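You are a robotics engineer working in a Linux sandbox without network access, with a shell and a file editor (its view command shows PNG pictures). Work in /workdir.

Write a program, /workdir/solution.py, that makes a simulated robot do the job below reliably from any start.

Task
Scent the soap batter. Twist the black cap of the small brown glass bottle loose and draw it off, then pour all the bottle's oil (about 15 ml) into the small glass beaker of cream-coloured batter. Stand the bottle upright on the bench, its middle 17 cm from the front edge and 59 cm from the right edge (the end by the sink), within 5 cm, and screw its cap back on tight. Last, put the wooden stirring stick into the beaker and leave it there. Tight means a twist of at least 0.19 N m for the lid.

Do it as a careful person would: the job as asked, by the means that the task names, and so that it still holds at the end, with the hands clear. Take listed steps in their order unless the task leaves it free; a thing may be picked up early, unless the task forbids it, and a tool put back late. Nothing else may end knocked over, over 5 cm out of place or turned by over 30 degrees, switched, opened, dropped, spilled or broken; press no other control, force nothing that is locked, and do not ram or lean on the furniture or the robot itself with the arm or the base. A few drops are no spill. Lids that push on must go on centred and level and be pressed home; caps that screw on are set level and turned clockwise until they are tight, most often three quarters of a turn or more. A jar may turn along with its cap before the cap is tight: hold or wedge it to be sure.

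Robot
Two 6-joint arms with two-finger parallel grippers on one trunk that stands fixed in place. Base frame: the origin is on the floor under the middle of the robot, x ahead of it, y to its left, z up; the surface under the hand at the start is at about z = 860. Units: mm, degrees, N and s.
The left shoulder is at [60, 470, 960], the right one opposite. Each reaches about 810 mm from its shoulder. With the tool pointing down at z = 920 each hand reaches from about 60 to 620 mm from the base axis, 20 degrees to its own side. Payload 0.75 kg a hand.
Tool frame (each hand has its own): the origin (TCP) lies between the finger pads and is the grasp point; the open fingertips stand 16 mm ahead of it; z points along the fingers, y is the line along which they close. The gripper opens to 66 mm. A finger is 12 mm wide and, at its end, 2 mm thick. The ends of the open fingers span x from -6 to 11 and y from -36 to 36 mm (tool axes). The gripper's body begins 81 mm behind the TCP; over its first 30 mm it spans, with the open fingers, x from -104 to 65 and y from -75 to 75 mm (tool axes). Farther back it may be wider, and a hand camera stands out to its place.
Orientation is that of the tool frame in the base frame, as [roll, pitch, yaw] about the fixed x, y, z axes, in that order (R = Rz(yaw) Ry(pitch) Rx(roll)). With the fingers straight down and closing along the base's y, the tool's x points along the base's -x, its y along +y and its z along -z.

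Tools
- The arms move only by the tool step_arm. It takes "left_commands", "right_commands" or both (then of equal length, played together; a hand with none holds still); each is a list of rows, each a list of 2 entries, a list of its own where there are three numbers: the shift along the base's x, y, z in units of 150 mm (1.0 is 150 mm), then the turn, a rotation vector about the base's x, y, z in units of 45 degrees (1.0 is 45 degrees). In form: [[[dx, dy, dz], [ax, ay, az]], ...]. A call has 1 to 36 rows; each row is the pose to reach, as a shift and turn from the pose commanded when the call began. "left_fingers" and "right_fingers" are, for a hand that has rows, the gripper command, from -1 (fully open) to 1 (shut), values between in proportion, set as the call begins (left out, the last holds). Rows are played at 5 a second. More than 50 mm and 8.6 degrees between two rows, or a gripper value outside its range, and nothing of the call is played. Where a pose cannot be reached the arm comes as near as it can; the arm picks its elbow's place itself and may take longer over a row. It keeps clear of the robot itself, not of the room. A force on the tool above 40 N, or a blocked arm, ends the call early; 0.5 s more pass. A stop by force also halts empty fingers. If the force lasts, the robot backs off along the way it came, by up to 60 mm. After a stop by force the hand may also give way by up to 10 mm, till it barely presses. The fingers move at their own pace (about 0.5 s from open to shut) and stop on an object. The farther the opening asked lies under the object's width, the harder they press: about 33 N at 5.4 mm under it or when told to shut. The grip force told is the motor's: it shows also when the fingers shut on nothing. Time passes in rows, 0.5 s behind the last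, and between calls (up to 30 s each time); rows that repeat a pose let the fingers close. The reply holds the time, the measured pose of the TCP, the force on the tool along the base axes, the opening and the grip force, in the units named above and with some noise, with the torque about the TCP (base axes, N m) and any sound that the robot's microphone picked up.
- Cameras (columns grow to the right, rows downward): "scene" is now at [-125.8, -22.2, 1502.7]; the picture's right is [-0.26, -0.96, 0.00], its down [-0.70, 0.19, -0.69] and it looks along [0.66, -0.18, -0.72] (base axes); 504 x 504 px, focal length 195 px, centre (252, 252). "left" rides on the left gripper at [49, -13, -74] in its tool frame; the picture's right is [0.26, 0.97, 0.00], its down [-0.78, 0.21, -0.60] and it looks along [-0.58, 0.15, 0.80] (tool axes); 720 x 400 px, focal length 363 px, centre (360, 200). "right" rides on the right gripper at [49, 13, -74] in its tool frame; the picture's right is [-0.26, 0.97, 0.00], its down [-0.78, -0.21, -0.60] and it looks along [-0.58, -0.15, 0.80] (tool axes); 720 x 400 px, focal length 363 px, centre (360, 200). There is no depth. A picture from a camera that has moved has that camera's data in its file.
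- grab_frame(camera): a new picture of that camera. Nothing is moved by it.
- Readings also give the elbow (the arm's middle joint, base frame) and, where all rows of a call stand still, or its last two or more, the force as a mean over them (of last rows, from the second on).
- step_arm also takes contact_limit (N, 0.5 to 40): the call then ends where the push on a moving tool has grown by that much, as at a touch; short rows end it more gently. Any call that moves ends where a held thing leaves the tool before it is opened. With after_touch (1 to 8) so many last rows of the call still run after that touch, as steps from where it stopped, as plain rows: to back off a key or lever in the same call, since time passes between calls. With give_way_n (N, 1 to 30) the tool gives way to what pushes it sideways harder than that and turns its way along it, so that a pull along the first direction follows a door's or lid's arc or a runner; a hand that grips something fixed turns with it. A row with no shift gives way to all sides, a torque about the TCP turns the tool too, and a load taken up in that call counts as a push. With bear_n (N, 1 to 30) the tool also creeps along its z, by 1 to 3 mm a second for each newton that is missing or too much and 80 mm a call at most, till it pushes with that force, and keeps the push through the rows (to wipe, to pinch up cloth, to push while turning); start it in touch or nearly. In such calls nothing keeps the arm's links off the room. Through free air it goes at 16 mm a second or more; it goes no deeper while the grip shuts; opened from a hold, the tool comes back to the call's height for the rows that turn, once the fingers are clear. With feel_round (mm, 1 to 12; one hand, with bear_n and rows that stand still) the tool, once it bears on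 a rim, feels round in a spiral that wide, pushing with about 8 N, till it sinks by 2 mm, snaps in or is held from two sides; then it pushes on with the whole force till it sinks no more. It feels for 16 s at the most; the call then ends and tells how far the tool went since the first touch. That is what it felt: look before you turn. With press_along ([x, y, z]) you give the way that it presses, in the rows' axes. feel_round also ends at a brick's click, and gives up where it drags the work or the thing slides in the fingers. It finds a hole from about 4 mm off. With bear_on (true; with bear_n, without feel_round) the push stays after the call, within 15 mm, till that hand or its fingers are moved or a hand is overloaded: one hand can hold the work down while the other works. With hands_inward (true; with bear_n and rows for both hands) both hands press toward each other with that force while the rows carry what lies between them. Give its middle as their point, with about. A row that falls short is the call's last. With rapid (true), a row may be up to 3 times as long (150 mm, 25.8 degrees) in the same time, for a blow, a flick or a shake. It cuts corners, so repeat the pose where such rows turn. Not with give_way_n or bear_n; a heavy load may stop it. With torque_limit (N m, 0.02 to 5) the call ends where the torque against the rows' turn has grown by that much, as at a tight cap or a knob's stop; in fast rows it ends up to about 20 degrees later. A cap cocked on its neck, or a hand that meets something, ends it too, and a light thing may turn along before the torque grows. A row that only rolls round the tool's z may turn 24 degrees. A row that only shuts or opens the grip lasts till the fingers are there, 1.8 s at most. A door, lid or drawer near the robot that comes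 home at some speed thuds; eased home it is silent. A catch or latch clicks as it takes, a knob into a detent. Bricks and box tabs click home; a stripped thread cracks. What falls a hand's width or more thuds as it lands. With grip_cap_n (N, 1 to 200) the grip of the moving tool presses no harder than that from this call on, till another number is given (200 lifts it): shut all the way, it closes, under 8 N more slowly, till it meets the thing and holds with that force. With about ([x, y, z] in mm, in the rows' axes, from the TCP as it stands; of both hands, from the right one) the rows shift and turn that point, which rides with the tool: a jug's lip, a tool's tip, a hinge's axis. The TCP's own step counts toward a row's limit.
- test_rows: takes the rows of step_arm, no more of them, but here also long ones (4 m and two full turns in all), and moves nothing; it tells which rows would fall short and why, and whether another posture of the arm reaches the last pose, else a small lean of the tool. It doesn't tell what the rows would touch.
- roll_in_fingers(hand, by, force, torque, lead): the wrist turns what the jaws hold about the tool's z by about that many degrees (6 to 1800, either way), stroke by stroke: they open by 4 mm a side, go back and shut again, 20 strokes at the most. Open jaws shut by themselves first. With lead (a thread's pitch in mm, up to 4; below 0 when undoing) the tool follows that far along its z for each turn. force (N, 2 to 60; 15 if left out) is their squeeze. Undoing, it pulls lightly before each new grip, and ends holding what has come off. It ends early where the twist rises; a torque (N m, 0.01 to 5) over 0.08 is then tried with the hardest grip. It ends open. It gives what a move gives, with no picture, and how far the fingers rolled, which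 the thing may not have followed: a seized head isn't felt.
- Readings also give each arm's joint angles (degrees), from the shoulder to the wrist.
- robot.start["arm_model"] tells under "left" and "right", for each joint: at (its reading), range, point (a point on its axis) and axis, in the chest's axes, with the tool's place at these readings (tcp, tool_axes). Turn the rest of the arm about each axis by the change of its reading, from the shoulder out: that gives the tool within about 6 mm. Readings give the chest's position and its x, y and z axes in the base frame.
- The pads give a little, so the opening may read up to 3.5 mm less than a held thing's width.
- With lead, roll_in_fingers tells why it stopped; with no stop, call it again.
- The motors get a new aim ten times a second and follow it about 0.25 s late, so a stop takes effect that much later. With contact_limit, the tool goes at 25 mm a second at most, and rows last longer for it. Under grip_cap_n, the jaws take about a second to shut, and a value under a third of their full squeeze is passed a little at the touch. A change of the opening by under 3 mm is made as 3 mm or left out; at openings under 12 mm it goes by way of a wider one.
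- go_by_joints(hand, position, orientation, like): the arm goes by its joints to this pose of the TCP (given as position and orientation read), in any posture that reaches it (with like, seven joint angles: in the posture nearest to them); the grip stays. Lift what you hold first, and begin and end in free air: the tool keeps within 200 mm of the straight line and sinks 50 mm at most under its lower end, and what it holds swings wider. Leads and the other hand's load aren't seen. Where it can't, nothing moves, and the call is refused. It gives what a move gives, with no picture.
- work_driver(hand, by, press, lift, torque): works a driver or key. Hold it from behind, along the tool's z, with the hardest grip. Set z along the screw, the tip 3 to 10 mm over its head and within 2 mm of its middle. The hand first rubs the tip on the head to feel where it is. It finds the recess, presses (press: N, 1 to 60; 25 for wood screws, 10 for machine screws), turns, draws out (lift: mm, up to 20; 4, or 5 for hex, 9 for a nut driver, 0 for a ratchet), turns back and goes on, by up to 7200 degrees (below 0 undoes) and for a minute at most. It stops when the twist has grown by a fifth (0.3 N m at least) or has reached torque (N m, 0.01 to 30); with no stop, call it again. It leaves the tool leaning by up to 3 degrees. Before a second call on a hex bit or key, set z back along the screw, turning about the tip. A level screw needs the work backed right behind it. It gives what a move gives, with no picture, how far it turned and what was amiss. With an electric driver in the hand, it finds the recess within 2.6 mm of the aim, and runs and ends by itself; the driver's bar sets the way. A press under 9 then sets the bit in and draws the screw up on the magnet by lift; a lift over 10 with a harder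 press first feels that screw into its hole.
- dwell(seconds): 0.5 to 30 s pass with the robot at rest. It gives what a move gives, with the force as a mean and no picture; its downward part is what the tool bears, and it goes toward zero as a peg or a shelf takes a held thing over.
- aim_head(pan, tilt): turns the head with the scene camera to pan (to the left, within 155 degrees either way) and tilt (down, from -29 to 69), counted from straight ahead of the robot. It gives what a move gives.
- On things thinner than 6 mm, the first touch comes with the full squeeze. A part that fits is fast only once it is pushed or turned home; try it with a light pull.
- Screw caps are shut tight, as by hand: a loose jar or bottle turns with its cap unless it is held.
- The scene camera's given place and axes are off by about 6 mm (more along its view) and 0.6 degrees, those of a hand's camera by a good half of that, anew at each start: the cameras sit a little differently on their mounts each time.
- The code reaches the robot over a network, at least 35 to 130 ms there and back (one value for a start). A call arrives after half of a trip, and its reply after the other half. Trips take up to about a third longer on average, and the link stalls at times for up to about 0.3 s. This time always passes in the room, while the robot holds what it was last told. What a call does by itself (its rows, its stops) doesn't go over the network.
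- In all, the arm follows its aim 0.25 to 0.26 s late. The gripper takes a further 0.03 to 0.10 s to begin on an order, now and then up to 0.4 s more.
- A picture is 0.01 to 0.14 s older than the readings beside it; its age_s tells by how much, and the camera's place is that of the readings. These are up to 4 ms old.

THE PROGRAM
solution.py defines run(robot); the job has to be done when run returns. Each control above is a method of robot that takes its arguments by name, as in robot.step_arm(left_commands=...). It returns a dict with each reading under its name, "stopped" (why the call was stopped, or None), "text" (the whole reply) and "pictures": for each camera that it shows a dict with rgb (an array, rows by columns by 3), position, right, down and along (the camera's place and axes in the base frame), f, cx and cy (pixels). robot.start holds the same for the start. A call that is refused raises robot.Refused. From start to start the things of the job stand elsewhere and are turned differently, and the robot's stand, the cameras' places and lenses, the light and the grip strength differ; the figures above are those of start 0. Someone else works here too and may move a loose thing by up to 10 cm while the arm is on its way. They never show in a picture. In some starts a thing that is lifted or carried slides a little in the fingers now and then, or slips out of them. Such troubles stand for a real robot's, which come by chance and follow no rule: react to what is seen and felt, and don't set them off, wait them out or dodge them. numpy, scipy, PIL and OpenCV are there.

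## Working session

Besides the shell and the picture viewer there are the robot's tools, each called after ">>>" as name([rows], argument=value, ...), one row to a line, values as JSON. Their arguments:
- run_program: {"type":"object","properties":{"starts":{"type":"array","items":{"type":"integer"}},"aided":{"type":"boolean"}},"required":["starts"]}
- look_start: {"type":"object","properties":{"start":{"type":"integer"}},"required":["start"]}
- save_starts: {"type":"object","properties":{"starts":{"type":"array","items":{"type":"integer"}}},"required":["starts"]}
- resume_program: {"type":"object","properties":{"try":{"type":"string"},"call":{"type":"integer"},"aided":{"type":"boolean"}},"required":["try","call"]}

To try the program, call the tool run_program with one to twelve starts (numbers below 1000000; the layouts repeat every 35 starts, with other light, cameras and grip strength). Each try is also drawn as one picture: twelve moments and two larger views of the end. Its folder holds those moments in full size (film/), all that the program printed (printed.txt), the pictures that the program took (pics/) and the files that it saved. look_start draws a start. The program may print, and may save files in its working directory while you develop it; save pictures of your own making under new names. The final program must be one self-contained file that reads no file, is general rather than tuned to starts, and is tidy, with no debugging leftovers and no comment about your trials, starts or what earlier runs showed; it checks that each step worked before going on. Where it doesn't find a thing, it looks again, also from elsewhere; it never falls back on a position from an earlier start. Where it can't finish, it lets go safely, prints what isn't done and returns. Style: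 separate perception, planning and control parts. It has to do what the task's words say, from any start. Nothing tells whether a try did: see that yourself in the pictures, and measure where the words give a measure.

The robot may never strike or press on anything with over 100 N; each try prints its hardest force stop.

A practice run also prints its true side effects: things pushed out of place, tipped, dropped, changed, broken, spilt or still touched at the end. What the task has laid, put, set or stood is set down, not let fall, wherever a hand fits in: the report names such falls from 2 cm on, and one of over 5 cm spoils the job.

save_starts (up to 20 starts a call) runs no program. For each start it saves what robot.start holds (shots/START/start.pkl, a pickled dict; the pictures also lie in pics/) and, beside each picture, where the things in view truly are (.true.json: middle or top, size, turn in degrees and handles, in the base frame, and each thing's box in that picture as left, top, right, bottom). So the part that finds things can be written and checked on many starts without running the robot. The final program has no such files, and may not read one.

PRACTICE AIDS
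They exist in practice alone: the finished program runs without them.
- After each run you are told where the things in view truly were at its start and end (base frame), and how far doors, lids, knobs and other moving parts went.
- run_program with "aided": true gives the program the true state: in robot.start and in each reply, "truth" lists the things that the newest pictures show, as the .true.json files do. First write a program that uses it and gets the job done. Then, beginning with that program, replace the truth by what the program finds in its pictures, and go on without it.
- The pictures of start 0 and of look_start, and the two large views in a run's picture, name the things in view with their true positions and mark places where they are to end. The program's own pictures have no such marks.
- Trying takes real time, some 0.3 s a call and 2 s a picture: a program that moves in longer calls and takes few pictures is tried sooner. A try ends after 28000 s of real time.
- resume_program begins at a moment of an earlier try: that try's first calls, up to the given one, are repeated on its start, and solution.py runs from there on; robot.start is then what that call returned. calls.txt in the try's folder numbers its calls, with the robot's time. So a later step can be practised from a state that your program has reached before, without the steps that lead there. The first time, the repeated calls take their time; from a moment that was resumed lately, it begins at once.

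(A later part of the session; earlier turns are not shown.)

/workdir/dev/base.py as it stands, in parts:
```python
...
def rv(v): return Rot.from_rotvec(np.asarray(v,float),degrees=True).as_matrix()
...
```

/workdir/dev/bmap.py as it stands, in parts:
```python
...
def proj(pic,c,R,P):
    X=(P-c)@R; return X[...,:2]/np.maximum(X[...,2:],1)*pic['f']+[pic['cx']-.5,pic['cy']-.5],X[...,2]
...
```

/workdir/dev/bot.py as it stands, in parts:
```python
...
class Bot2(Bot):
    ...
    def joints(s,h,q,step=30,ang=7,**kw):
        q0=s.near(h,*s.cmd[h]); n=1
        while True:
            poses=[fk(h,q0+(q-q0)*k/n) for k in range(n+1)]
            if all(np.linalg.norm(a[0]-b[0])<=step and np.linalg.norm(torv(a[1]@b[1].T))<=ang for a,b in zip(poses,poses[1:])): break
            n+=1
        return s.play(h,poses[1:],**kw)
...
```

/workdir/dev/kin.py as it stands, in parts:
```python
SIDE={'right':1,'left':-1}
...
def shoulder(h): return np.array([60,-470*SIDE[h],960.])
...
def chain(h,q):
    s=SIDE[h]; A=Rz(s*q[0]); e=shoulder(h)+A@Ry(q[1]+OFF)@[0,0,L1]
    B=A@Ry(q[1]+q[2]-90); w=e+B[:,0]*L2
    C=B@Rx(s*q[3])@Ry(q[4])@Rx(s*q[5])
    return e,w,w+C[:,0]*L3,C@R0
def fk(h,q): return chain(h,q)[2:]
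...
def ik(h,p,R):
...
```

```bash
cd /workdir; ls; ls dev runs; cat dev/base.py dev/kin.py dev/bot.py
```

```text
dev
mont.py
pics
runs
shots
solution.py
start0
tab.py
v
dev:
base.py
bmap.py
bot.py
e1.py
e2.py
e3.py
e4.py
kin.py
loc007_1.pkl
loc007_2.pkl
loc007_3.pkl
map.pkl
mm.py
startposes.pkl
t1.py
t2.py
t3.py
t4.py
t5.py
t6.py
t7.py
truepose.py

runs:
002_start1
004_start0
005_start0
005_start1
005_start2
006_start0
007_start1
007_start2
007_start3
import numpy as np, cv2, pickle, time
from scipy.spatial.transform import Rotation as Rot
def rpy(a): return Rot.from_euler('xyz',a,degrees=True).as_matrix()
def torpy(R): return Rot.from_matrix(R).as_euler('xyz',degrees=True)
def rv(v): return Rot.from_rotvec(np.asarray(v,float),degrees=True).as_matrix()
def torv(R): return Rot.from_matrix(R).as_rotvec(degrees=True)
def aim(yaw,pitch,roll=0):
    """tool z at heading yaw, pitch below level; roll 0: tool x down"""
    y,p=np.radians([yaw,pitch])
    z=np.array([np.cos(y)*np.cos(p),np.sin(y)*np.cos(p),-np.sin(p)])
    Y=np.array([-np.sin(y),np.cos(y),0]); x=np.cross(Y,z)
    return np.column_stack([x,Y,z])@rv([0,0,roll])
class Bot:
    def __init__(s,robot):
        s.r=robot; s.last=dict(robot.start); s.log=[]
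    def take(s,rep,tag=''):
        s.last.update({k:v for k,v in rep.items()})
        return rep
    def pose(s,h): return np.array(s.last[h+'_position'],float), rpy(s.last[h+'_orientation'])
    def show(s,h,tag=''):
        L=s.last
        print(f"{tag} t={L['time_s']} {h} p={L[h+'_position']} o={L[h+'_orientation']} q={L[h+'_joint angles']} F={L[h+'_contact_force']} T={L[h+'_ft_torque']} w={L[h+'_grip_width']} ff={L[h+'_finger_force']} st={L.get('stopped')}")
    def rows(s,h,p,R,step=30,ang=6,hold=0):
        p0,R0=s.pose(h); d=np.asarray(p,float)-p0; w=torv(R@R0.T) if R is not None else np.zeros(3)
        n=int(max(1,np.ceil(np.linalg.norm(d)/step),np.ceil(np.linalg.norm(w)/ang)))
        n=min(n,36-hold)
        rows=[[list(d*k/n/150),list(w*k/n/45)] for k in range(1,n+1)]
        return rows+[rows[-1]]*hold
    def move(s,h,p,R=None,step=30,ang=6,hold=0,fingers=None,**kw):
        a={h+'_commands':s.rows(h,p,R,step,ang,hold)}
        if fingers is not None: a[h+'_fingers']=fingers
        return s.take(s.r.step_arm(**a,**kw))
    def snap(s,cam,tag):
        rep=s.take(s.r.grab_frame(camera=cam))
        d={k:v for k,v in s.last.items() if k not in('pictures',)}
        d['pic']=dict(rep['pictures'][cam]); d['cam']=cam
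        pickle.dump(d,open(f'{tag}.pkl','wb'))
        return d['pic']
SIDE={'right':1,'left':-1}
LIM=np.array([[-175,175],[-104,70],[2,178],[-175,175],[-105,126],[-175,175]],float)
L1,L2,L3,OFF=np.hypot(300,60),300.,200.,np.degrees(np.arctan2(60,300))
R0=np.array([[0,0,1],[0,1,0],[-1,0,0]],float)
def Rx(a): return rv([a,0,0])
def Ry(a): return rv([0,a,0])
def Rz(a): return rv([0,0,a])
def shoulder(h): return np.array([60,-470*SIDE[h],960.])
def q6(q7): return np.array([q7[i] for i in (0,1,3,4,5,6)],float)
def q7(q): return [float(q[0]),float(q[1]),0.,*map(float,q[2:])]
def chain(h,q):
    s=SIDE[h]; A=Rz(s*q[0]); e=shoulder(h)+A@Ry(q[1]+OFF)@[0,0,L1]
    B=A@Ry(q[1]+q[2]-90); w=e+B[:,0]*L2
    C=B@Rx(s*q[3])@Ry(q[4])@Rx(s*q[5])
    return e,w,w+C[:,0]*L3,C@R0
def fk(h,q): return chain(h,q)[2:]
def wrap(a): return (a+180)%360-180
def ik(h,p,R):
    s=SIDE[h]; d=np.asarray(p)-R[:,2]*L3-shoulder(h); D=np.linalg.norm(d)
    if D>=L1+L2: return []
    a=np.degrees(np.arctan2(d[1],d[0])); el=np.degrees(np.arctan2(d[2],np.hypot(d[0],d[1])))
    up=el+np.degrees(np.arccos((L1**2+D**2-L2**2)/(2*L1*D))); fo=el-np.degrees(np.arccos((L2**2+D**2-L1**2)/(2*L2*D)))
    q2=90-up-OFF; q3=-fo+90-q2
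    M=(Rz(a)@Ry(-fo)).T@R@R0.T
    b=np.degrees(np.arccos(np.clip(M[0,0],-1,1))); c=np.degrees(np.arctan2(M[1,0],-M[2,0])); e=np.degrees(np.arctan2(M[0,1],M[0,2]))
    return [np.array([s*a,q2,q3,wrap(s*c+k),g*b,wrap(s*e+k)]) for g,k in((1,0),(-1,180))]
np.set_printoptions(precision=1,suppress=True,linewidth=170)
class Bot2(Bot):
    def __init__(s,robot):
        super().__init__(robot); s.cmd={h:s.pose(h) for h in SIDE}; s.n=0
    def q(s,h): return q6(s.last[h+'_joint angles'])
    def play(s,h,poses,fingers=None,**kw):
        for i in range(0,len(poses),36):
            p0,R_0=s.cmd[h]; part=poses[i:i+36]
            a={h+'_commands':[[list((p-p0)/150),list(torv(R@R_0.T)/45)] for p,R in part]}
            if fingers is not None: a[h+'_fingers']=fingers
            rep=s.take(s.r.step_arm(**a,**kw))
            if rep['stopped']:
                print('STOP',rep['stopped']); s.cmd[h]=s.pose(h); return rep
            s.cmd[h]=part[-1]
        extra=[l for l in rep['text'].split('\n') if not l.startswith(('left_','right_','time_s','chest','head','left joints','right joints'))]
        if extra: print('  TEXT',extra)
        return rep
    def line(s,h,p,R=None,step=25,ang=6,hold=0,**kw):
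        p0,R_0=s.cmd[h]; R=R_0 if R is None else R; p=np.asarray(p,float); w=torv(R@R_0.T)
        n=int(max(1,np.ceil(np.linalg.norm(p-p0)/step),np.ceil(np.linalg.norm(w)/ang)))
        poses=[(p0+(p-p0)*k/n,rv(w*k/n)@R_0) for k in range(1,n+1)]
        return s.play(h,poses+poses[-1:]*hold,**kw)
    def near(s,h,p,R,like=None):
        like=s.q(h) if like is None else like
        return min(ik(h,p,R),key=lambda q:abs(q-like).sum())
    def joints(s,h,q,step=30,ang=7,**kw):
        q0=s.near(h,*s.cmd[h]); n=1
        while True:
            poses=[fk(h,q0+(q-q0)*k/n) for k in range(n+1)]
            if all(np.linalg.norm(a[0]-b[0])<=step and np.linalg.norm(torv(a[1]@b[1].T))<=ang for a,b in zip(poses,poses[1:])): break
            n+=1
        return s.play(h,poses[1:],**kw)
    def err(s,h,tag=''):
        p,R=s.pose(h); c,C=s.cmd[h]; L=s.last
        print(f"{tag:8s} t={L['time_s']} {h[0]} p={p} e={p-c} r={torv(R@C.T)} q={s.q(h)} F={L[h+'_contact_force']} T={L[h+'_ft_torque']} w={L[h+'_grip_width']} ff={L[h+'_finger_force']}")
    def pic(s,cam,tag=''):
        s.n+=1; return s.snap(cam,f'p{s.n:03d}_{cam}_{tag}')
    def truth(s,name):
        return next((t for t in s.last.get('truth',[]) if t['name']==name),None)
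```

```bash
cd /workdir; cat dev/bmap.py dev/t5.py dev/mm.py; cat shots/0/*.true.json | head -c 3000
```

```text
import sys; sys.path.insert(0,'/workdir/dev')
from truepose import *
from scipy.sparse import lil_matrix
# bench frame = base frame of start 0
X0,X1,Y0,Y1,RES=150,800,-560,640,1.0
GX,GY=np.meshgrid(np.arange(X0,X1,RES),np.arange(Y0,Y1,RES),indexing='ij')
def proj(pic,c,R,P):
    X=(P-c)@R; return X[...,:2]/np.maximum(X[...,2:],1)*pic['f']+[pic['cx']-.5,pic['cy']-.5],X[...,2]
def prep(pic):
    im=pic['rgb'].astype(np.float32)+4; L=np.log(im)
    rb=L[...,0]-L[...,2]; rg=L[...,0]-L[...,1]; g=L.mean(2)
    gm=np.percentile(g,70)
    ok=(cv2.medianBlur(g,5)>gm-0.6)&(cv2.GaussianBlur(rb,(0,0),2)>0.12)
    e=cv2.morphologyEx(cv2.medianBlur(cv2.medianBlur(g,5),5),cv2.MORPH_GRADIENT,np.ones((3,3)))>0.07
    ok=cv2.erode((ok&~e).astype(np.uint8),np.ones((9,9)))
    return (L[...,1]+L[...,2])/2,ok
def rect(pic,c,R):
    if 'prep' not in pic: pic['prep']=prep(pic)
    g,ok=pic['prep']; u,d=proj(pic,c,R,np.dstack([GX,GY,GX*0+860])); u=u.astype(np.float32)
    m=cv2.remap(ok,u[...,0],u[...,1],cv2.INTER_NEAREST)*(d>50)*(GX>214)*(GY>-505); m=m.astype(np.float32)
    r=cv2.remap(cv2.GaussianBlur(g,(0,0),0.7),u[...,0],u[...,1],cv2.INTER_LINEAR)
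    hp=(cv2.GaussianBlur(r*m,(0,0),0.8)/(cv2.GaussianBlur(m,(0,0),0.8)+1e-6)-cv2.GaussianBlur(r*m,(0,0),4)/(cv2.GaussianBlur(m,(0,0),4)+1e-6))*m
    return np.clip(hp,-.06,.06).astype(np.float32),m,np.maximum(d,150)
H=12
def corners(M,W):
    k=cv2.goodFeaturesToTrack(M,1500,0.01,12,mask=cv2.erode((W>0).astype(np.uint8),np.ones((2*H+1,)*2)),blockSize=13)
    return k[:,0,::-1].astype(int)
def match(M,K,r,m,S,thr=0.55):
    out=[]; me=cv2.erode(m,np.ones((2*H-5,)*2))
    for n,(i,j) in enumerate(K):
        if not me[i,j] or i<H+S or j<H+S or i+H+S>=r.shape[0] or j+H+S>=r.shape[1]: continue
        s=cv2.matchTemplate(r[i-H-S:i+H+S+1,j-H-S:j+H+S+1],M[i-H:i+H+1,j-H:j+H+1],cv2.TM_CCOEFF_NORMED)
        a,b=np.unravel_index(s.argmax(),s.shape)
        if s[a,b]<thr or a in(0,2*S) or b in (0,2*S): continue
        da=.5*(s[a-1,b]-s[a+1,b])/(s[a-1,b]-2*s[a,b]+s[a+1,b]); db=.5*(s[a,b-1]-s[a,b+1])/(s[a,b-1]-2*s[a,b]+s[a,b+1])
        out.append((n,X0+(i+a-S+da)*RES,Y0+(j+b-S+db)*RES))
    return np.array(out).reshape(-1,3)
def locate(pic,c0,R_0,M,K,KP,x=None,passes=(30,6,3)):
    x=np.zeros(6) if x is None else x
    for S in passes:
        c,R=c0+x[:3],rv(x[3:])@R_0; r,m,_=rect(pic,c,R); o=match(M,K,r,m,S)
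        if len(o)<6: return x,np.zeros(0,int),np.zeros((0,2))
        idx=o[:,0].astype(int); u,_=proj(pic,c,R,np.c_[o[:,1:],o[:,0]*0+860]); P=np.c_[KP[idx],idx*0+860]
        if S>10:
            _,inl=cv2.estimateAffine2D(KP[idx].astype(np.float32),o[:,1:].astype(np.float32),ransacReprojThreshold=3,maxIters=5000)
            inl=inl[:,0]>0; idx,u,P=idx[inl],u[inl],P[inl]
        f=lambda x:np.r_[(proj(pic,c0+x[:3],rv(x[3:])@R_0,P)[0]-u).ravel(),x[:3]/40,x[3:]/12]
        for sc in (3,0.7): x=least_squares(f,x,loss='cauchy',f_scale=sc).x
        good=np.linalg.norm(f(x)[:-6].reshape(-1,2),axis=1)<2
    return x,idx[good],u[good]
def offset(truth):
    for t in truth:
        if t['name']=='stirring stick': return np.array([t['centre'][0]-720,t['centre'][1]+280,0])
if __name__=='__main__':
    I=[]
    for s in range(35):
        D=pickle.load(open(f'shots/{s}/start.pkl','rb')); off=offset(json.load(open(f'shots/{s}/pics/000_scene.true.json'))['things'])
        for h in SIDE:
            pic=D['pictures'][h]; T=json.load(open(f'shots/{s}/pics/000_{h}.true.json'))['things']; c,R=cam(pic)
            x,r=fit(pic,T) if D[h+'_position'][1]>-300 else (np.zeros(6),None)
            I.append(dict(pic=pic,c=c-off,R=R,x=x,T=T,off=off,name=(s,h)))
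    for f in sorted(glob.glob('runs/005_start*/p*_[lr]*.pkl')):
        D=pickle.load(open(f,'rb')); c,R=cam(D['pic']); I.append(dict(pic=D['pic'],c=c,R=R,x=np.zeros(6),T=[],off=0,name=f))
    S=GX*0.; W=GX*0.
    def add(im):
        global S,W
        r,m,d=rect(im['pic'],im['c']+im['x'][:3],rv(im['x'][3:])@im['R']); w=m*(300/d)**2; S+=r*w; W+=w
    add(I[2*22+1])
    order=[2*22]+[k for k in range(len(I)) if k!=44 and k!=45]
    for n,k in enumerate(order):
        M=(S/(W+1e-6)).astype(np.float32); K=corners(M,W); KP=K*RES+[X0,Y0]; im=I[k]
        x,idx,u=locate(im['pic'],im['c'],im['R'],M,K,KP,im['x'])
        if len(idx)>=14: im['x']=x; add(im)
    for it in range(2):
        M=(S/(W+1e-6)).astype(np.float32); K=corners(M,W*(W>1.5)); KP=K*RES+[X0,Y0]
        for im in I: im['x'],im['idx'],im['u']=locate(im['pic'],im['c'],im['R'],M,K,KP,im['x'],(25,4) if it==0 else (4,))
        J=[im for im in I if len(im['idx'])>=12]; print(len(J),len(I),np.median([len(im['idx']) for im in J]),flush=True)
        for im in J: im['bx']=[(shape(t)-im['off'],np.array(t['box'],float)) for t in im['T'] if 'box' in t and shape(t) is not None and t['name'] in('lid','kitchen scale tare button','kitchen scale','fresh calendula soap bar','fresh juniper soap bar','batch card','soap mould')]
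        def res1(im,x,L):
            c,R=im['c']+x[:3],rv(x[3:])@im['R']; o=[(proj(im['pic'],c,R,np.c_[L,L[:,0]*0+860])[0]-im['u']).ravel(),x[:3]/15,x[3:]/6]
            for P,b in im['bx']:
                u=proj(im['pic'],c,R,P)[0]+.5; o.append((np.r_[u.min(0),u.max(0)]-b)*[b[0]>0,b[1]>0,b[2]<719,b[3]<399]*0.7)
            return np.concatenate(o)
        import scipy.sparse as sp, scipy.sparse.linalg as sl
        L=KP.astype(float).copy(); nJ=len(J)
        for gn in range(12):
            rows=[];cols=[];vals=[];rs=[];o=0
            for a,im in enumerate(J):
                Li=L[im['idx']]; r=res1(im,im['x'],Li); w=1/np.sqrt(1+(r/0.8)**2); n=len(Li)
                for k in range(6):
                    d=np.zeros(6); d[k]=1e-3; rows+=list(o+np.arange(len(r))); cols+=[6*a+k]*len(r); vals+=list((res1(im,im['x']+d,Li)-r)*1e3*w)
                for k in range(2):
                    d=np.zeros(2); d[k]=1e-3; rows+=list(o+np.arange(2*n)); cols+=list(np.repeat(6*nJ+2*im['idx']+k,2)); vals+=list(((res1(im,im['x'],Li+d)-r)*1e3*w)[:2*n])
                rs.append(r*w); o+=len(r)
            Jm=sp.csr_matrix((vals,(rows,cols)),shape=(o,6*nJ+L.size)); r=np.concatenate(rs)
            dx=-sl.spsolve((Jm.T@Jm+1e-4*sp.eye(Jm.shape[1])).tocsc(),Jm.T@r)
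            for a,im in enumerate(J): im['x']=im['x']+dx[6*a:6*a+6]
            L+=dx[6*nJ:].reshape(-1,2)
        print('rms',r.std(),abs(dx).max(),flush=True)
        S=GX*0.; W=GX*0.
        for im in J: add(im)
    M=(S/(W+1e-6)).astype(np.float32); K=corners(M,W*(W>1.0))
    pickle.dump((M,K,K*RES+[X0,Y0]),open('dev/map.pkl','wb')); cv2.imwrite('v/a.png',np.clip(128+M*2500,0,255).astype(np.uint8)[::-1,::-1])
    pickle.dump([(im['name'],im['x'],len(im['idx'])) for im in J],open('dev/startposes.pkl','wb'))
import sys; sys.path.insert(0,'dev')
from bmap import *
import os
M,K,KP=pickle.load(open('dev/map.pkl','rb'))
np.set_printoptions(precision=1,suppress=True,linewidth=170)
for s in (1,2,3):
    cf=f'dev/loc007_{s}.pkl'
    if not os.path.exists(cf):
        O=[]
        for f in sorted(glob.glob(f'runs/007_start{s}/p*.pkl')):
            D=pickle.load(open(f,'rb')); c,R=cam(D['pic']); h=D['cam']
            x,idx,u=locate(D['pic'],c,R,M,K,KP,passes=(40,6,3))
            O.append(dict(h=h,x=x,P=np.c_[KP[idx],idx*0+860],u=u,c=c,R=R,q=q6(D[h+'_joint angles']),p=np.array(D[h+'_position']),T=rpy(D[h+'_orientation'])))
        pickle.dump(O,open(cf,'wb'))
    O=pickle.load(open(cf,'rb')); pic=dict(f=363,cx=360,cy=200)
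    for h in SIDE:
        V=[o for o in O if o['h']==h and len(o['u'])>=20]
        def tool(o,x,flex):
            e,w,t,T=chain(h,o['q']); sh=shoulder(h); r=lambda a:np.hypot(*(a-sh)[:2])
            dq=x[:6].copy()
            dq[1]+=x[18]*(r(w)-400)/300; dq[2]+=x[19]*(r(t)-r(e)-300)/300
            dq[4]+=x[20]*np.cos(np.radians(o['q'][3]))*np.hypot(*T[:2,2])
            p1,T1=fk(h,o['q']+dq); B=rv(x[9:12])
            return sh+B@(p1+(o['p']-t)-sh)+x[6:9],B@T1@T.T@o['T']
        def camera(o,x):
            p,T=tool(o,x,0); cm=(o['c']-o['p'])@o['T']+x[12:15]; return p+T@cm,T@rv(x[15:18])@o['T'].T@o['R']
        for name,on in (('joints+mount',[0,1,2,3,4,5,12,13,14,15,16,17]),('+shift',[*range(9),*range(12,18)]),('+tilt',range(18)),('+flex',range(21))):
            on=list(on); sig=np.array([3]*6+[15]*3+[2]*3+[4]*3+[.4]*3+[2]*3)
            def full(y): x=np.zeros(21); x[on]=y; return x
            def f(y):
                x=full(y); return np.concatenate([(proj(pic,*camera(o,x),o['P'])[0]-o['u']).ravel()*min(1,5/len(o['u'])**.5) for o in V]+[y/sig[on]*2])
            r=least_squares(f,np.zeros(len(on)),loss='soft_l1'); x=full(r.x)
            dp=np.array([camera(o,x)[0]-o['c']-o['x'][:3] for o in V]); dr=np.array([torv(camera(o,x)[1]@(rv(o['x'][3:])@o['R']).T) for o in V])
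            print(s,h,len(V),name,'px %.2f'%r.fun.std(),'dp',np.sqrt((dp**2).mean(0)),'dr',np.sqrt((dr**2).mean(0)),'\n     ',x[:6],x[6:9],x[9:12],x[12:15],x[15:18],x[18:])
import sys,cv2,numpy as np
# mm.py out cols scale gamma files...
out,cols,sc,g=sys.argv[1],int(sys.argv[2]),float(sys.argv[3]),float(sys.argv[4])
ims=[]
for f in sys.argv[5:]:
    crop=None
    if '@' in f: f,c=f.split('@'); crop=list(map(int,c.split(',')))
    im=cv2.imread(f)
    if crop: im=im[crop[1]:crop[3],crop[0]:crop[2]]
    im=(255*(im/255.)**g).astype(np.uint8)
    im=cv2.resize(im,None,fx=sc,fy=sc,interpolation=cv2.INTER_CUBIC if sc>1 else cv2.INTER_AREA)
    cv2.putText(im,f.split('/')[-1][:-4],(3,12),0,0.45,(0,0,255),1)
    ims.append(im)
h=max(i.shape[0] for i in ims); w=max(i.shape[1] for i in ims)
rows=-(-len(ims)//cols)
M=np.zeros((rows*h,cols*w,3),np.uint8)
for k,i in enumerate(ims): M[k//cols*h:k//cols*h+i.shape[0],k%cols*w:k%cols*w+i.shape[1]]=i
cv2.imwrite(out,M)cat: 'shots/0/*.true.json': No such file or directory
```

```bash
cd /workdir; cat dev/truepose.py dev/t6.py dev/e4.py; ls shots/0 shots/0/pics; python3 -c "
import json
for t in json.load(open('shots/0/pics/000_scene.true.json'))['things']: print(t)"
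```

```text
import glob,json,pickle,numpy as np,sys
from scipy.optimize import least_squares
exec(open('/workdir/dev/base.py').read()); exec(open('/workdir/dev/kin.py').read())
np.set_printoptions(precision=1,suppress=True,linewidth=150)
A=np.linspace(0,2*np.pi,48,endpoint=False)
def ring(r,z): return np.c_[r*np.cos(A),r*np.sin(A),0*A+z]
def rbox(a,b,r,z): return np.c_[r*np.cos(A)+(a/2-r)*np.sign(np.cos(A+1e-6)),r*np.sin(A)+(b/2-r)*np.sign(np.sin(A+1e-6)),0*A+z]
def shape(t):
    n=t['name']
    if 'tare' in n: return ring(9,1)+t['centre']
    if 'size' not in t or 'centre' not in t or t.get('tilt',0)>1: return None
    a,b,c=t['size']
    if n=='lid': P=np.r_[ring(12,-9),ring(12,8),ring(11,9)]
    elif n=='oil dropper bottle': P=np.r_[ring(14.5,-40),ring(16,-38),ring(16,8),ring(10,25)]
    elif n=='kitchen scale': P=np.r_[rbox(a,b,18,-7),rbox(a,b,18,9)]
    elif 'soap bar' in n: P=np.r_[rbox(a,b,2,-c/2),rbox(a,b,2,c/2)]
    elif n=='soap mould': P=np.r_[rbox(a-6,b-6,9,-c/2),rbox(a,b,11,c/2-1)]
    elif n=='stirring stick': P=np.r_[rbox(a,b,1,-20),rbox(a,b,1,c/2)]
    elif n=='batch card': P=rbox(a,b,0,0)
    elif n=='tool pot': P=np.r_[ring(a/2-3,-c/2),ring(a/2,c/2)]
    else: return None
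    return P@Rz(t['yaw']).T+t['centre']
def cam(pic): return np.array(pic['position'],float),np.column_stack([pic['right'],pic['down'],pic['along']])
def fit(pic,truth):
    c,R=cam(pic); obs=[]
    for t in truth:
        P=shape(t)
        if P is not None and 'box' in t: obs.append((t['name'],P,np.array(t['box'],float)))
    def res(x,full=False):
        out=[]
        for n,P,b in obs:
            X=(P-c-x[:3])@(rv(x[3:])@R); u=X[:,:2]/X[:,2:]*pic['f']+[pic['cx'],pic['cy']]
            r=np.r_[u.min(0),u.max(0)]-b; ok=np.array([b[0]>0,b[1]>0,b[2]<719,b[3]<399])
            out.append(r*ok)
        if full: return [(o[0][:8],r) for o,r in zip(obs,out)]
        return np.r_[np.concatenate(out+[[]]),x[:3]/20,x[3:]/5]
    x=np.zeros(6)
    for sc in (8,3,1): x=least_squares(res,x,loss='cauchy',f_scale=sc).x
    return x,res(x,True)
if __name__=='__main__':
  for d in sys.argv[1:]:
    print(d)
    for f in sorted(glob.glob(d+'/p*.pkl')):
        D=pickle.load(open(f,'rb')); h=D['cam']
        if h=='scene': continue
        x,r=fit(D['pic'],D['truth']); c,R=cam(D['pic']); p=np.array(D[h+'_position'])
        dt=x[:3]+(rv(x[3:])-np.eye(3))@(p-c)
        rr=np.concatenate([a for _,a in r]+[[]])
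        print(f[-16:-4],'q',q6(D[h+'_joint angles']).round(),'dTCP',dt,'rot',x[3:],'inl',((abs(rr)<1.5)&(rr!=0)).sum(),'/',(rr!=0).sum())
exec(open('dev/base.py').read()); exec(open('dev/kin.py').read())
np.set_printoptions(precision=2,suppress=True,linewidth=170)
def lever(h,q):
    "d(height of elbow, wrist, tcp)/dq in m/rad"
    z=lambda q:np.array([a[2] for a in chain(h,q)[:3]])
    return np.array([(z(q+np.eye(6)[j]*1e-3)-z(q))/np.radians(1e-3)/1000 for j in range(6)])
rows=[]
for s in (1,2,3):
    for h,q0,q,qm in pickle.load(open(f'runs/007_start{s}/joints.pkl','rb')): rows.append((s,h,q-q0,qm-q,lever(h,q),q))
for j in range(6):
    R=[r for r in rows if abs(r[2][j])>3.5]; e=np.array([r[3][j] for r in R]); sg=np.array([np.sign(r[2][j]) for r in R]); G=-np.array([r[4][j] for r in R])
    g=G[:,1]*0.5+G[:,2]*0.5
    for nm,A in (('c',np.c_[g*0+1,-sg]),('g',np.c_[g,-sg]),('g+',np.c_[g*0+1,g,-sg,-sg*abs(g)]),('full',np.c_[G,-sg,-sg*abs(g)])):
        c=np.linalg.lstsq(A,e,rcond=1e-4)[0]; r=e-A@c; print(j,nm,len(R),c,'sd %.2f'%r.std(),'g',g.min().round(2),g.max().round(2))
    print('   by start/hand: bias, extra friction',[(s,h[0],round(float(np.mean([x for x,y in zip(r,R) if y[:2]==(s,h)])),2),round(float(np.mean([-x*k for x,y,k in zip(r,R,sg) if y[:2]==(s,h)])),2)) for s in (1,2,3) for h in SIDE])
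def run(robot):
    b=Bot2(robot); log=[]
    rng=np.random.default_rng(int(abs(b.last['left_position'][1]*10)))
    for h in SIDE:
        p,R=b.pose(h); R=aim(0,90); robot.go_by_joints(hand=h,position=list(p+[0,0,5]),orientation=[180,0,180],like=b.last[h+'_joint angles']); b.cmd[h]=(p+[0,0,5],R)
    def visit(h,p,R,pic=True):
        s=ik(h,p,R)
        if not s or (s[0]<LIM[:,0]+5).any() or (s[0]>LIM[:,1]-5).any() or s[0][4]<12: print('skip',h,p); return
        q=s[0]; q0=b.near(h,*b.cmd[h]); b.joints(h,q); log.append((h,q0,q,b.q(h)))
        if pic: b.pic(h)
    visit('right',[300,-350,1130],aim(0,90))
    for k in range(12):
        visit('left',[rng.uniform(280,420),rng.uniform(20,220),rng.uniform(1020,1120)],aim(rng.uniform(-90,40),90)@rv([*rng.uniform(-20,20,2),0]))
    visit('left',[300,350,1130],aim(0,90))
    for k in range(10):
        visit('right',[rng.uniform(330,480),rng.uniform(-150,120),rng.uniform(1070,1130)],aim(rng.uniform(10,40),rng.uniform(25,50),180+rng.uniform(-20,20)))
    for k in range(4):
        visit('right',[rng.uniform(500,640),rng.uniform(-330,-200),rng.uniform(1080,1130)],aim(rng.uniform(-10,5),rng.uniform(25,40),180+rng.uniform(-20,20)))
    visit('right',[400,-100,1100],aim(20,50,180))
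    for k in range(6):
        visit('right',[rng.uniform(300,380),rng.uniform(-200,0),rng.uniform(1050,1100)],aim(rng.uniform(0,30),rng.uniform(65,80),rng.uniform(-70,30)))
    pickle.dump(log,open('joints.pkl','wb'))
shots/0:
pics
start.pkl

shots/0/pics:
000_left.json
000_left.png
000_left.true.json
000_right.json
000_right.png
000_right.true.json
000_scene.json
000_scene.png
000_scene.true.json
{'name': 'oil dropper bottle', 'centre': [330.0, 140.0, 900.0], 'size': [32.0, 32.0, 80.0], 'yaw': -60.0, 'tilt': 0, 'foot_top_z': [860.0, 940.0], 'box': [170, 283, 182, 297]}
{'name': 'batter beaker', 'centre': [485.0, -28.0, 907.0], 'size': [75.0, 71.0, 95.0], 'yaw': 55.0, 'tilt': 0, 'foot_top_z': [860.0, 955.0], 'box': [204, 234, 223, 261]}
{'name': 'soap bench', 'top': [675.0, 550.0, 860.0], 'size': [2120.0, 930.0], 'yaw': -90.0}
{'name': 'stirring stick', 'centre': [720.0, -280.0, 959.0], 'size': [16.0, 7.0, 190.0], 'yaw': -90.0, 'tilt': 0, 'foot_top_z': [864.0, 1054.0]}
{'name': 'lid', 'centre': [330.0, 140.0, 934.0], 'size': [24.0, 24.0, 18.0], 'yaw': -60.0, 'tilt': 0, 'foot_top_z': [925.0, 943.0], 'box': [168, 278, 176, 286]}
{'name': 'soap mould', 'centre': [525.0, -150.0, 878.0], 'size': [98.0, 68.0, 36.0], 'yaw': -90.0, 'tilt': 0, 'foot_top_z': [860.0, 896.0], 'box': [229, 232, 252, 250]}
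{'name': 'kitchen scale tare button', 'centre': [524.0, 95.0, 879.0], 'handles': [[524.0, 95.0, 881.0]], 'moves': 'slides', 'axis': [0.0, 0.0, -1.0], 'now': -0.0, 'shut_open': [0.0, 2.0]}
{'name': 'rubber stamp', 'centre': [520.0, -280.0, 899.0], 'size': [62.0, 32.0, 78.0], 'yaw': -90.0, 'tilt': 0, 'foot_top_z': [860.0, 938.0], 'handles': [[520.0, -280.0, 921.0]], 'box': [260, 226, 274, 242]}
```

View /workdir/start0/pics/000_scene.png

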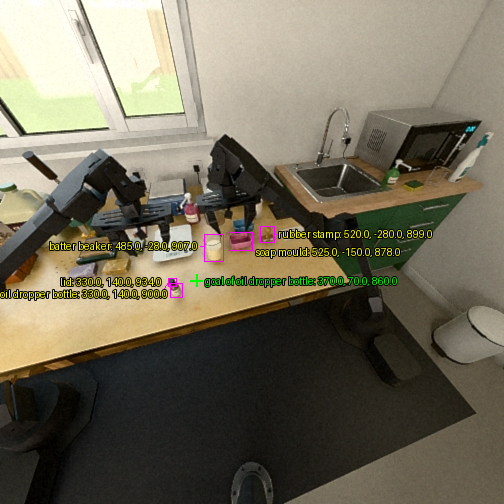

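```bash
cd /workdir; python3 dev/mm.py v/a.png 2 1 1 shots/0/pics/000_left.png shots/0/pics/000_right.png shots/7/pics/000_left.png shots/7/pics/000_right.png shots/13/pics/000_left.png shots/13/pics/000_right.png
```

```text
(no output)
```

View /workdir/v/a.png

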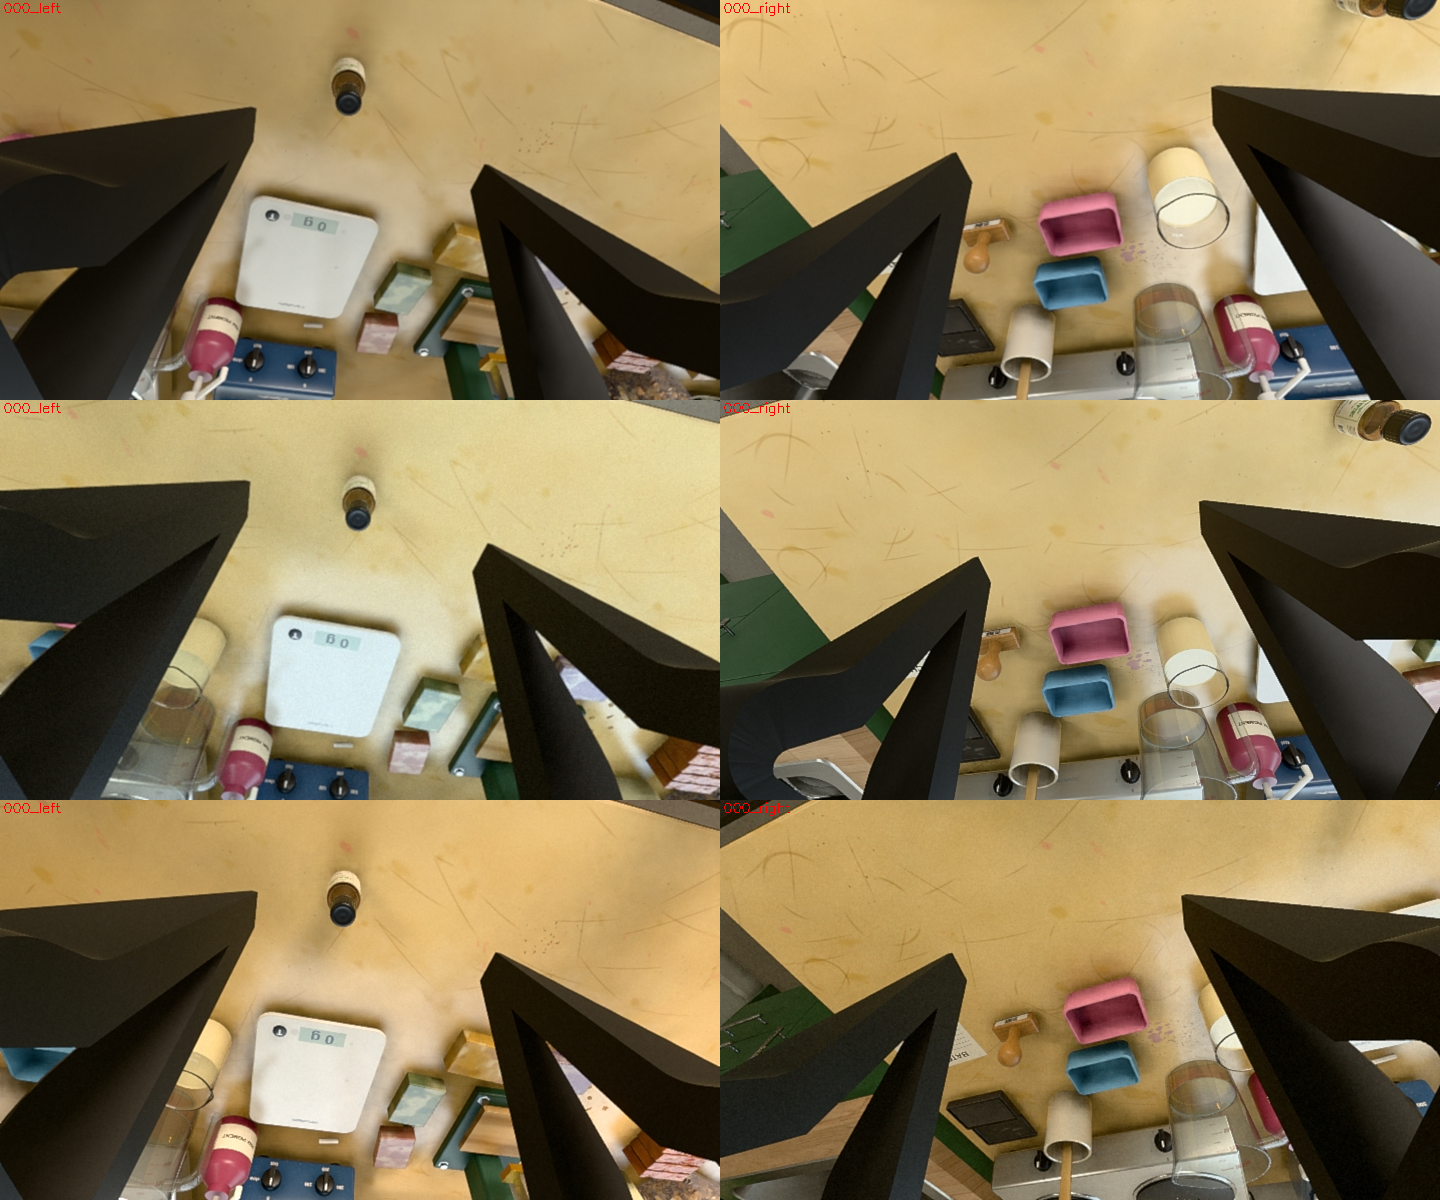

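```bash
cd /workdir; cat > dev/t8.py <<'E'
import sys; sys.path.insert(0,'dev')
from bmap import *
np.set_printoptions(precision=2,suppress=True,linewidth=170)
def lever(h,q):
    z=lambda q:np.array([a[2] for a in chain(h,q)[:3]])
    return np.array([(z(q+np.eye(6)[j]*1e-3)-z(q))/np.radians(1e-3)/1000 for j in range(6)])
pic=dict(f=363,cx=360,cy=200)
for s in (1,2,3):
    O=pickle.load(open(f'dev/loc007_{s}.pkl','rb')); J=pickle.load(open(f'runs/007_start{s}/joints.pkl','rb'))
    for o in O:
        j=min([a for a in J if a[0]==o['h']],key=lambda a:abs(a[3]-o['q']).sum()); o['dir']=np.tanh((j[2]-j[1])/1.0)
        o['qq']=ik(o['h'],o['p'],o['T'])[0]; L=lever(o['h'],o['qq']); o['g']=-(L[:,1]+L[:,2])/2
    for h in SIDE:
        V=[o for o in O if o['h']==h and len(o['u'])>=25]
        def camera(o,x):
            dq=x[:6]+x[15:21]*o['dir']+x[21:27]*o['g']+x[27:33]*np.tanh(o['g']*30)
            p,T=fk(h,o['qq']+dq); sh=shoulder(h); B=rv([x[33],x[34],0]); p=sh+B@(p-sh)+x[6:9]; T=B@T
            cm=(o['c']-o['p'])@o['T']+x[9:12]; return p+T@cm,T@rv(x[12:15])@o['T'].T@o['R']
        b=list(range(15))
        for name,on in (('base',b),('+back',b+list(range(15,21))),('+flex',b+list(range(22,26))),('+gsign',b+[30,31]),('+tilt',b+[33,34]),('all',b+list(range(15,21))+[22,23,24,25,33,34])):
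            sig=np.array([3]*6+[10]*3+[4]*3+[.4]*3+[.5]*6+[5]*6+[1]*6+[1]*2)
            def full(y): x=np.zeros(35); x[on]=y; return x
            def f(y):
                x=full(y); return np.concatenate([(proj(pic,*camera(o,x),o['P'][::3])[0]-o['u'][::3]).ravel()*min(1,8/len(o['u'])**.5) for o in V]+[y/sig[on]])
            r=least_squares(f,np.zeros(len(on)),loss='soft_l1',max_nfev=15); x=full(r.x)
            print(s,h,len(V),name,'px %.2f'%r.fun.std(),r.x[15:] if name!='base' else r.x)
E
time python3 dev/t8.py
```

```text
1 right 17 base px 1.05 [-0.95 -0.06  0.24  3.42  1.14  1.97  6.49 -2.77  1.69 -4.35 -0.7  -0.83 -0.06  0.29  0.06]
1 right 17 +back px 0.91 [-0.02 -0.02 -0.09 -0.09 -0.02 -0.05]
1 right 17 +flex px 0.97 [ 1.54 -2.69 -3.48  0.62]
1 right 17 +gsign px 0.98 [-0.41  0.21]
1 right 17 +tilt px 0.95 [ 1.99 -0.92]
1 right 17 all px 0.83 [-0.01 -0.12 -0.06 -0.08 -0.04 -0.03  1.41 -2.87 -3.45  1.08  1.06 -0.57]
1 left 11 base px 1.03 [ 0.5   0.23 -1.01 -0.95  2.67 -0.33  6.82  0.48 -5.05  2.59 -2.4  -3.32  0.16 -0.48  0.01]
1 left 11 +back px 0.68 [-0.01 -0.01 -0.08  0.01 -0.04 -0.24]
1 left 11 +flex px 0.81 [-0.94 -9.34 10.01 20.43]
1 left 11 +gsign px 0.87 [0.43 0.48]
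1 left 11 +tilt px 0.97 [-0.75 -0.21]
1 left 11 all px 0.57 [-0.01 -0.   -0.08 -0.02 -0.05 -0.17 -2.11 -6.76  6.49 13.97 -0.13 -0.19]
2 right 14 base px 0.79 [ 0.06  0.44 -0.2  -0.46 -0.13  0.1  -0.54 -0.56  1.78 -0.78 -5.33 -5.87 -0.2   0.13  0.02]
2 right 14 +back px 0.65 [-0.02 -0.05 -0.09 -0.06 -0.02 -0.02]
2 right 14 +flex px 0.77 [ 0.5   1.84  4.12 -4.73]
2 right 14 +gsign px 0.77 [-0.16 -0.6 ]
2 right 14 +tilt px 0.79 [-0.14  0.27]
2 right 14 all px 0.63 [-0.02 -0.04 -0.09 -0.06 -0.02 -0.02 -0.25  2.84  4.64 -1.27  0.85 -0.45]
2 left 6 base px 0.65 [ 1.66  0.56 -0.14 -4.42  1.03  0.91  6.54 -3.36 -0.6   5.8   0.37 -3.4  -0.28 -0.3  -0.02]
2 left 6 +back px 0.54 [-0.03 -0.06 -0.04  0.02 -0.06 -0.16]
2 left 6 +flex px 0.60 [0.56 0.51 2.18 7.78]
2 left 6 +gsign px 0.68 [-0.12  0.48]
2 left 6 +tilt px 0.61 [ 0.51 -0.1 ]
2 left 6 all px 0.44 [ 0.07 -0.05 -0.07  0.09 -0.12 -0.15 -0.27 -1.68 -0.4   0.59  0.91 -0.36]
3 right 17 base px 0.36 [-0.2   0.01  0.08  0.53 -1.42 -4.46 -5.    0.61  0.05 -0.42 -2.   -0.47 -0.02 -0.25 -0.03]
3 right 17 +back px 0.35 [ 0.   -0.   -0.01  0.    0.   -0.02]
3 right 17 +flex px 0.35 [-0.14 -1.05 -1.59  0.17]
3 right 17 +gsign px 0.35 [-0.08 -0.01]
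3 right 17 +tilt px 0.36 [ 0.12 -0.05]
3 right 17 all px 0.34 [ 0.    0.   -0.   -0.   -0.   -0.02 -0.11 -1.2  -1.92 -0.06 -0.02  0.06]
3 left 10 base px 0.51 [ 0.93  0.43  0.01 -2.95  0.97  0.26  3.55 -1.46  1.71 -5.63  0.96  4.44 -0.14  0.32  0.01]
3 left 10 +back px 0.46 [-0.02  0.04  0.04 -0.01 -0.01 -0.08]
3 left 10 +flex px 0.48 [0.99 1.49 1.42 1.33]
3 left 10 +gsign px 0.49 [0.07 0.13]
3 left 10 +tilt px 0.47 [0.74 0.34]
3 left 10 all px 0.42 [-0.   -0.01 -0.    0.01 -0.01 -0.06  0.31  0.51  0.16  0.58  0.63  0.14]
real	0m22.768s
user	0m28.651s
sys	0m0.198s
```

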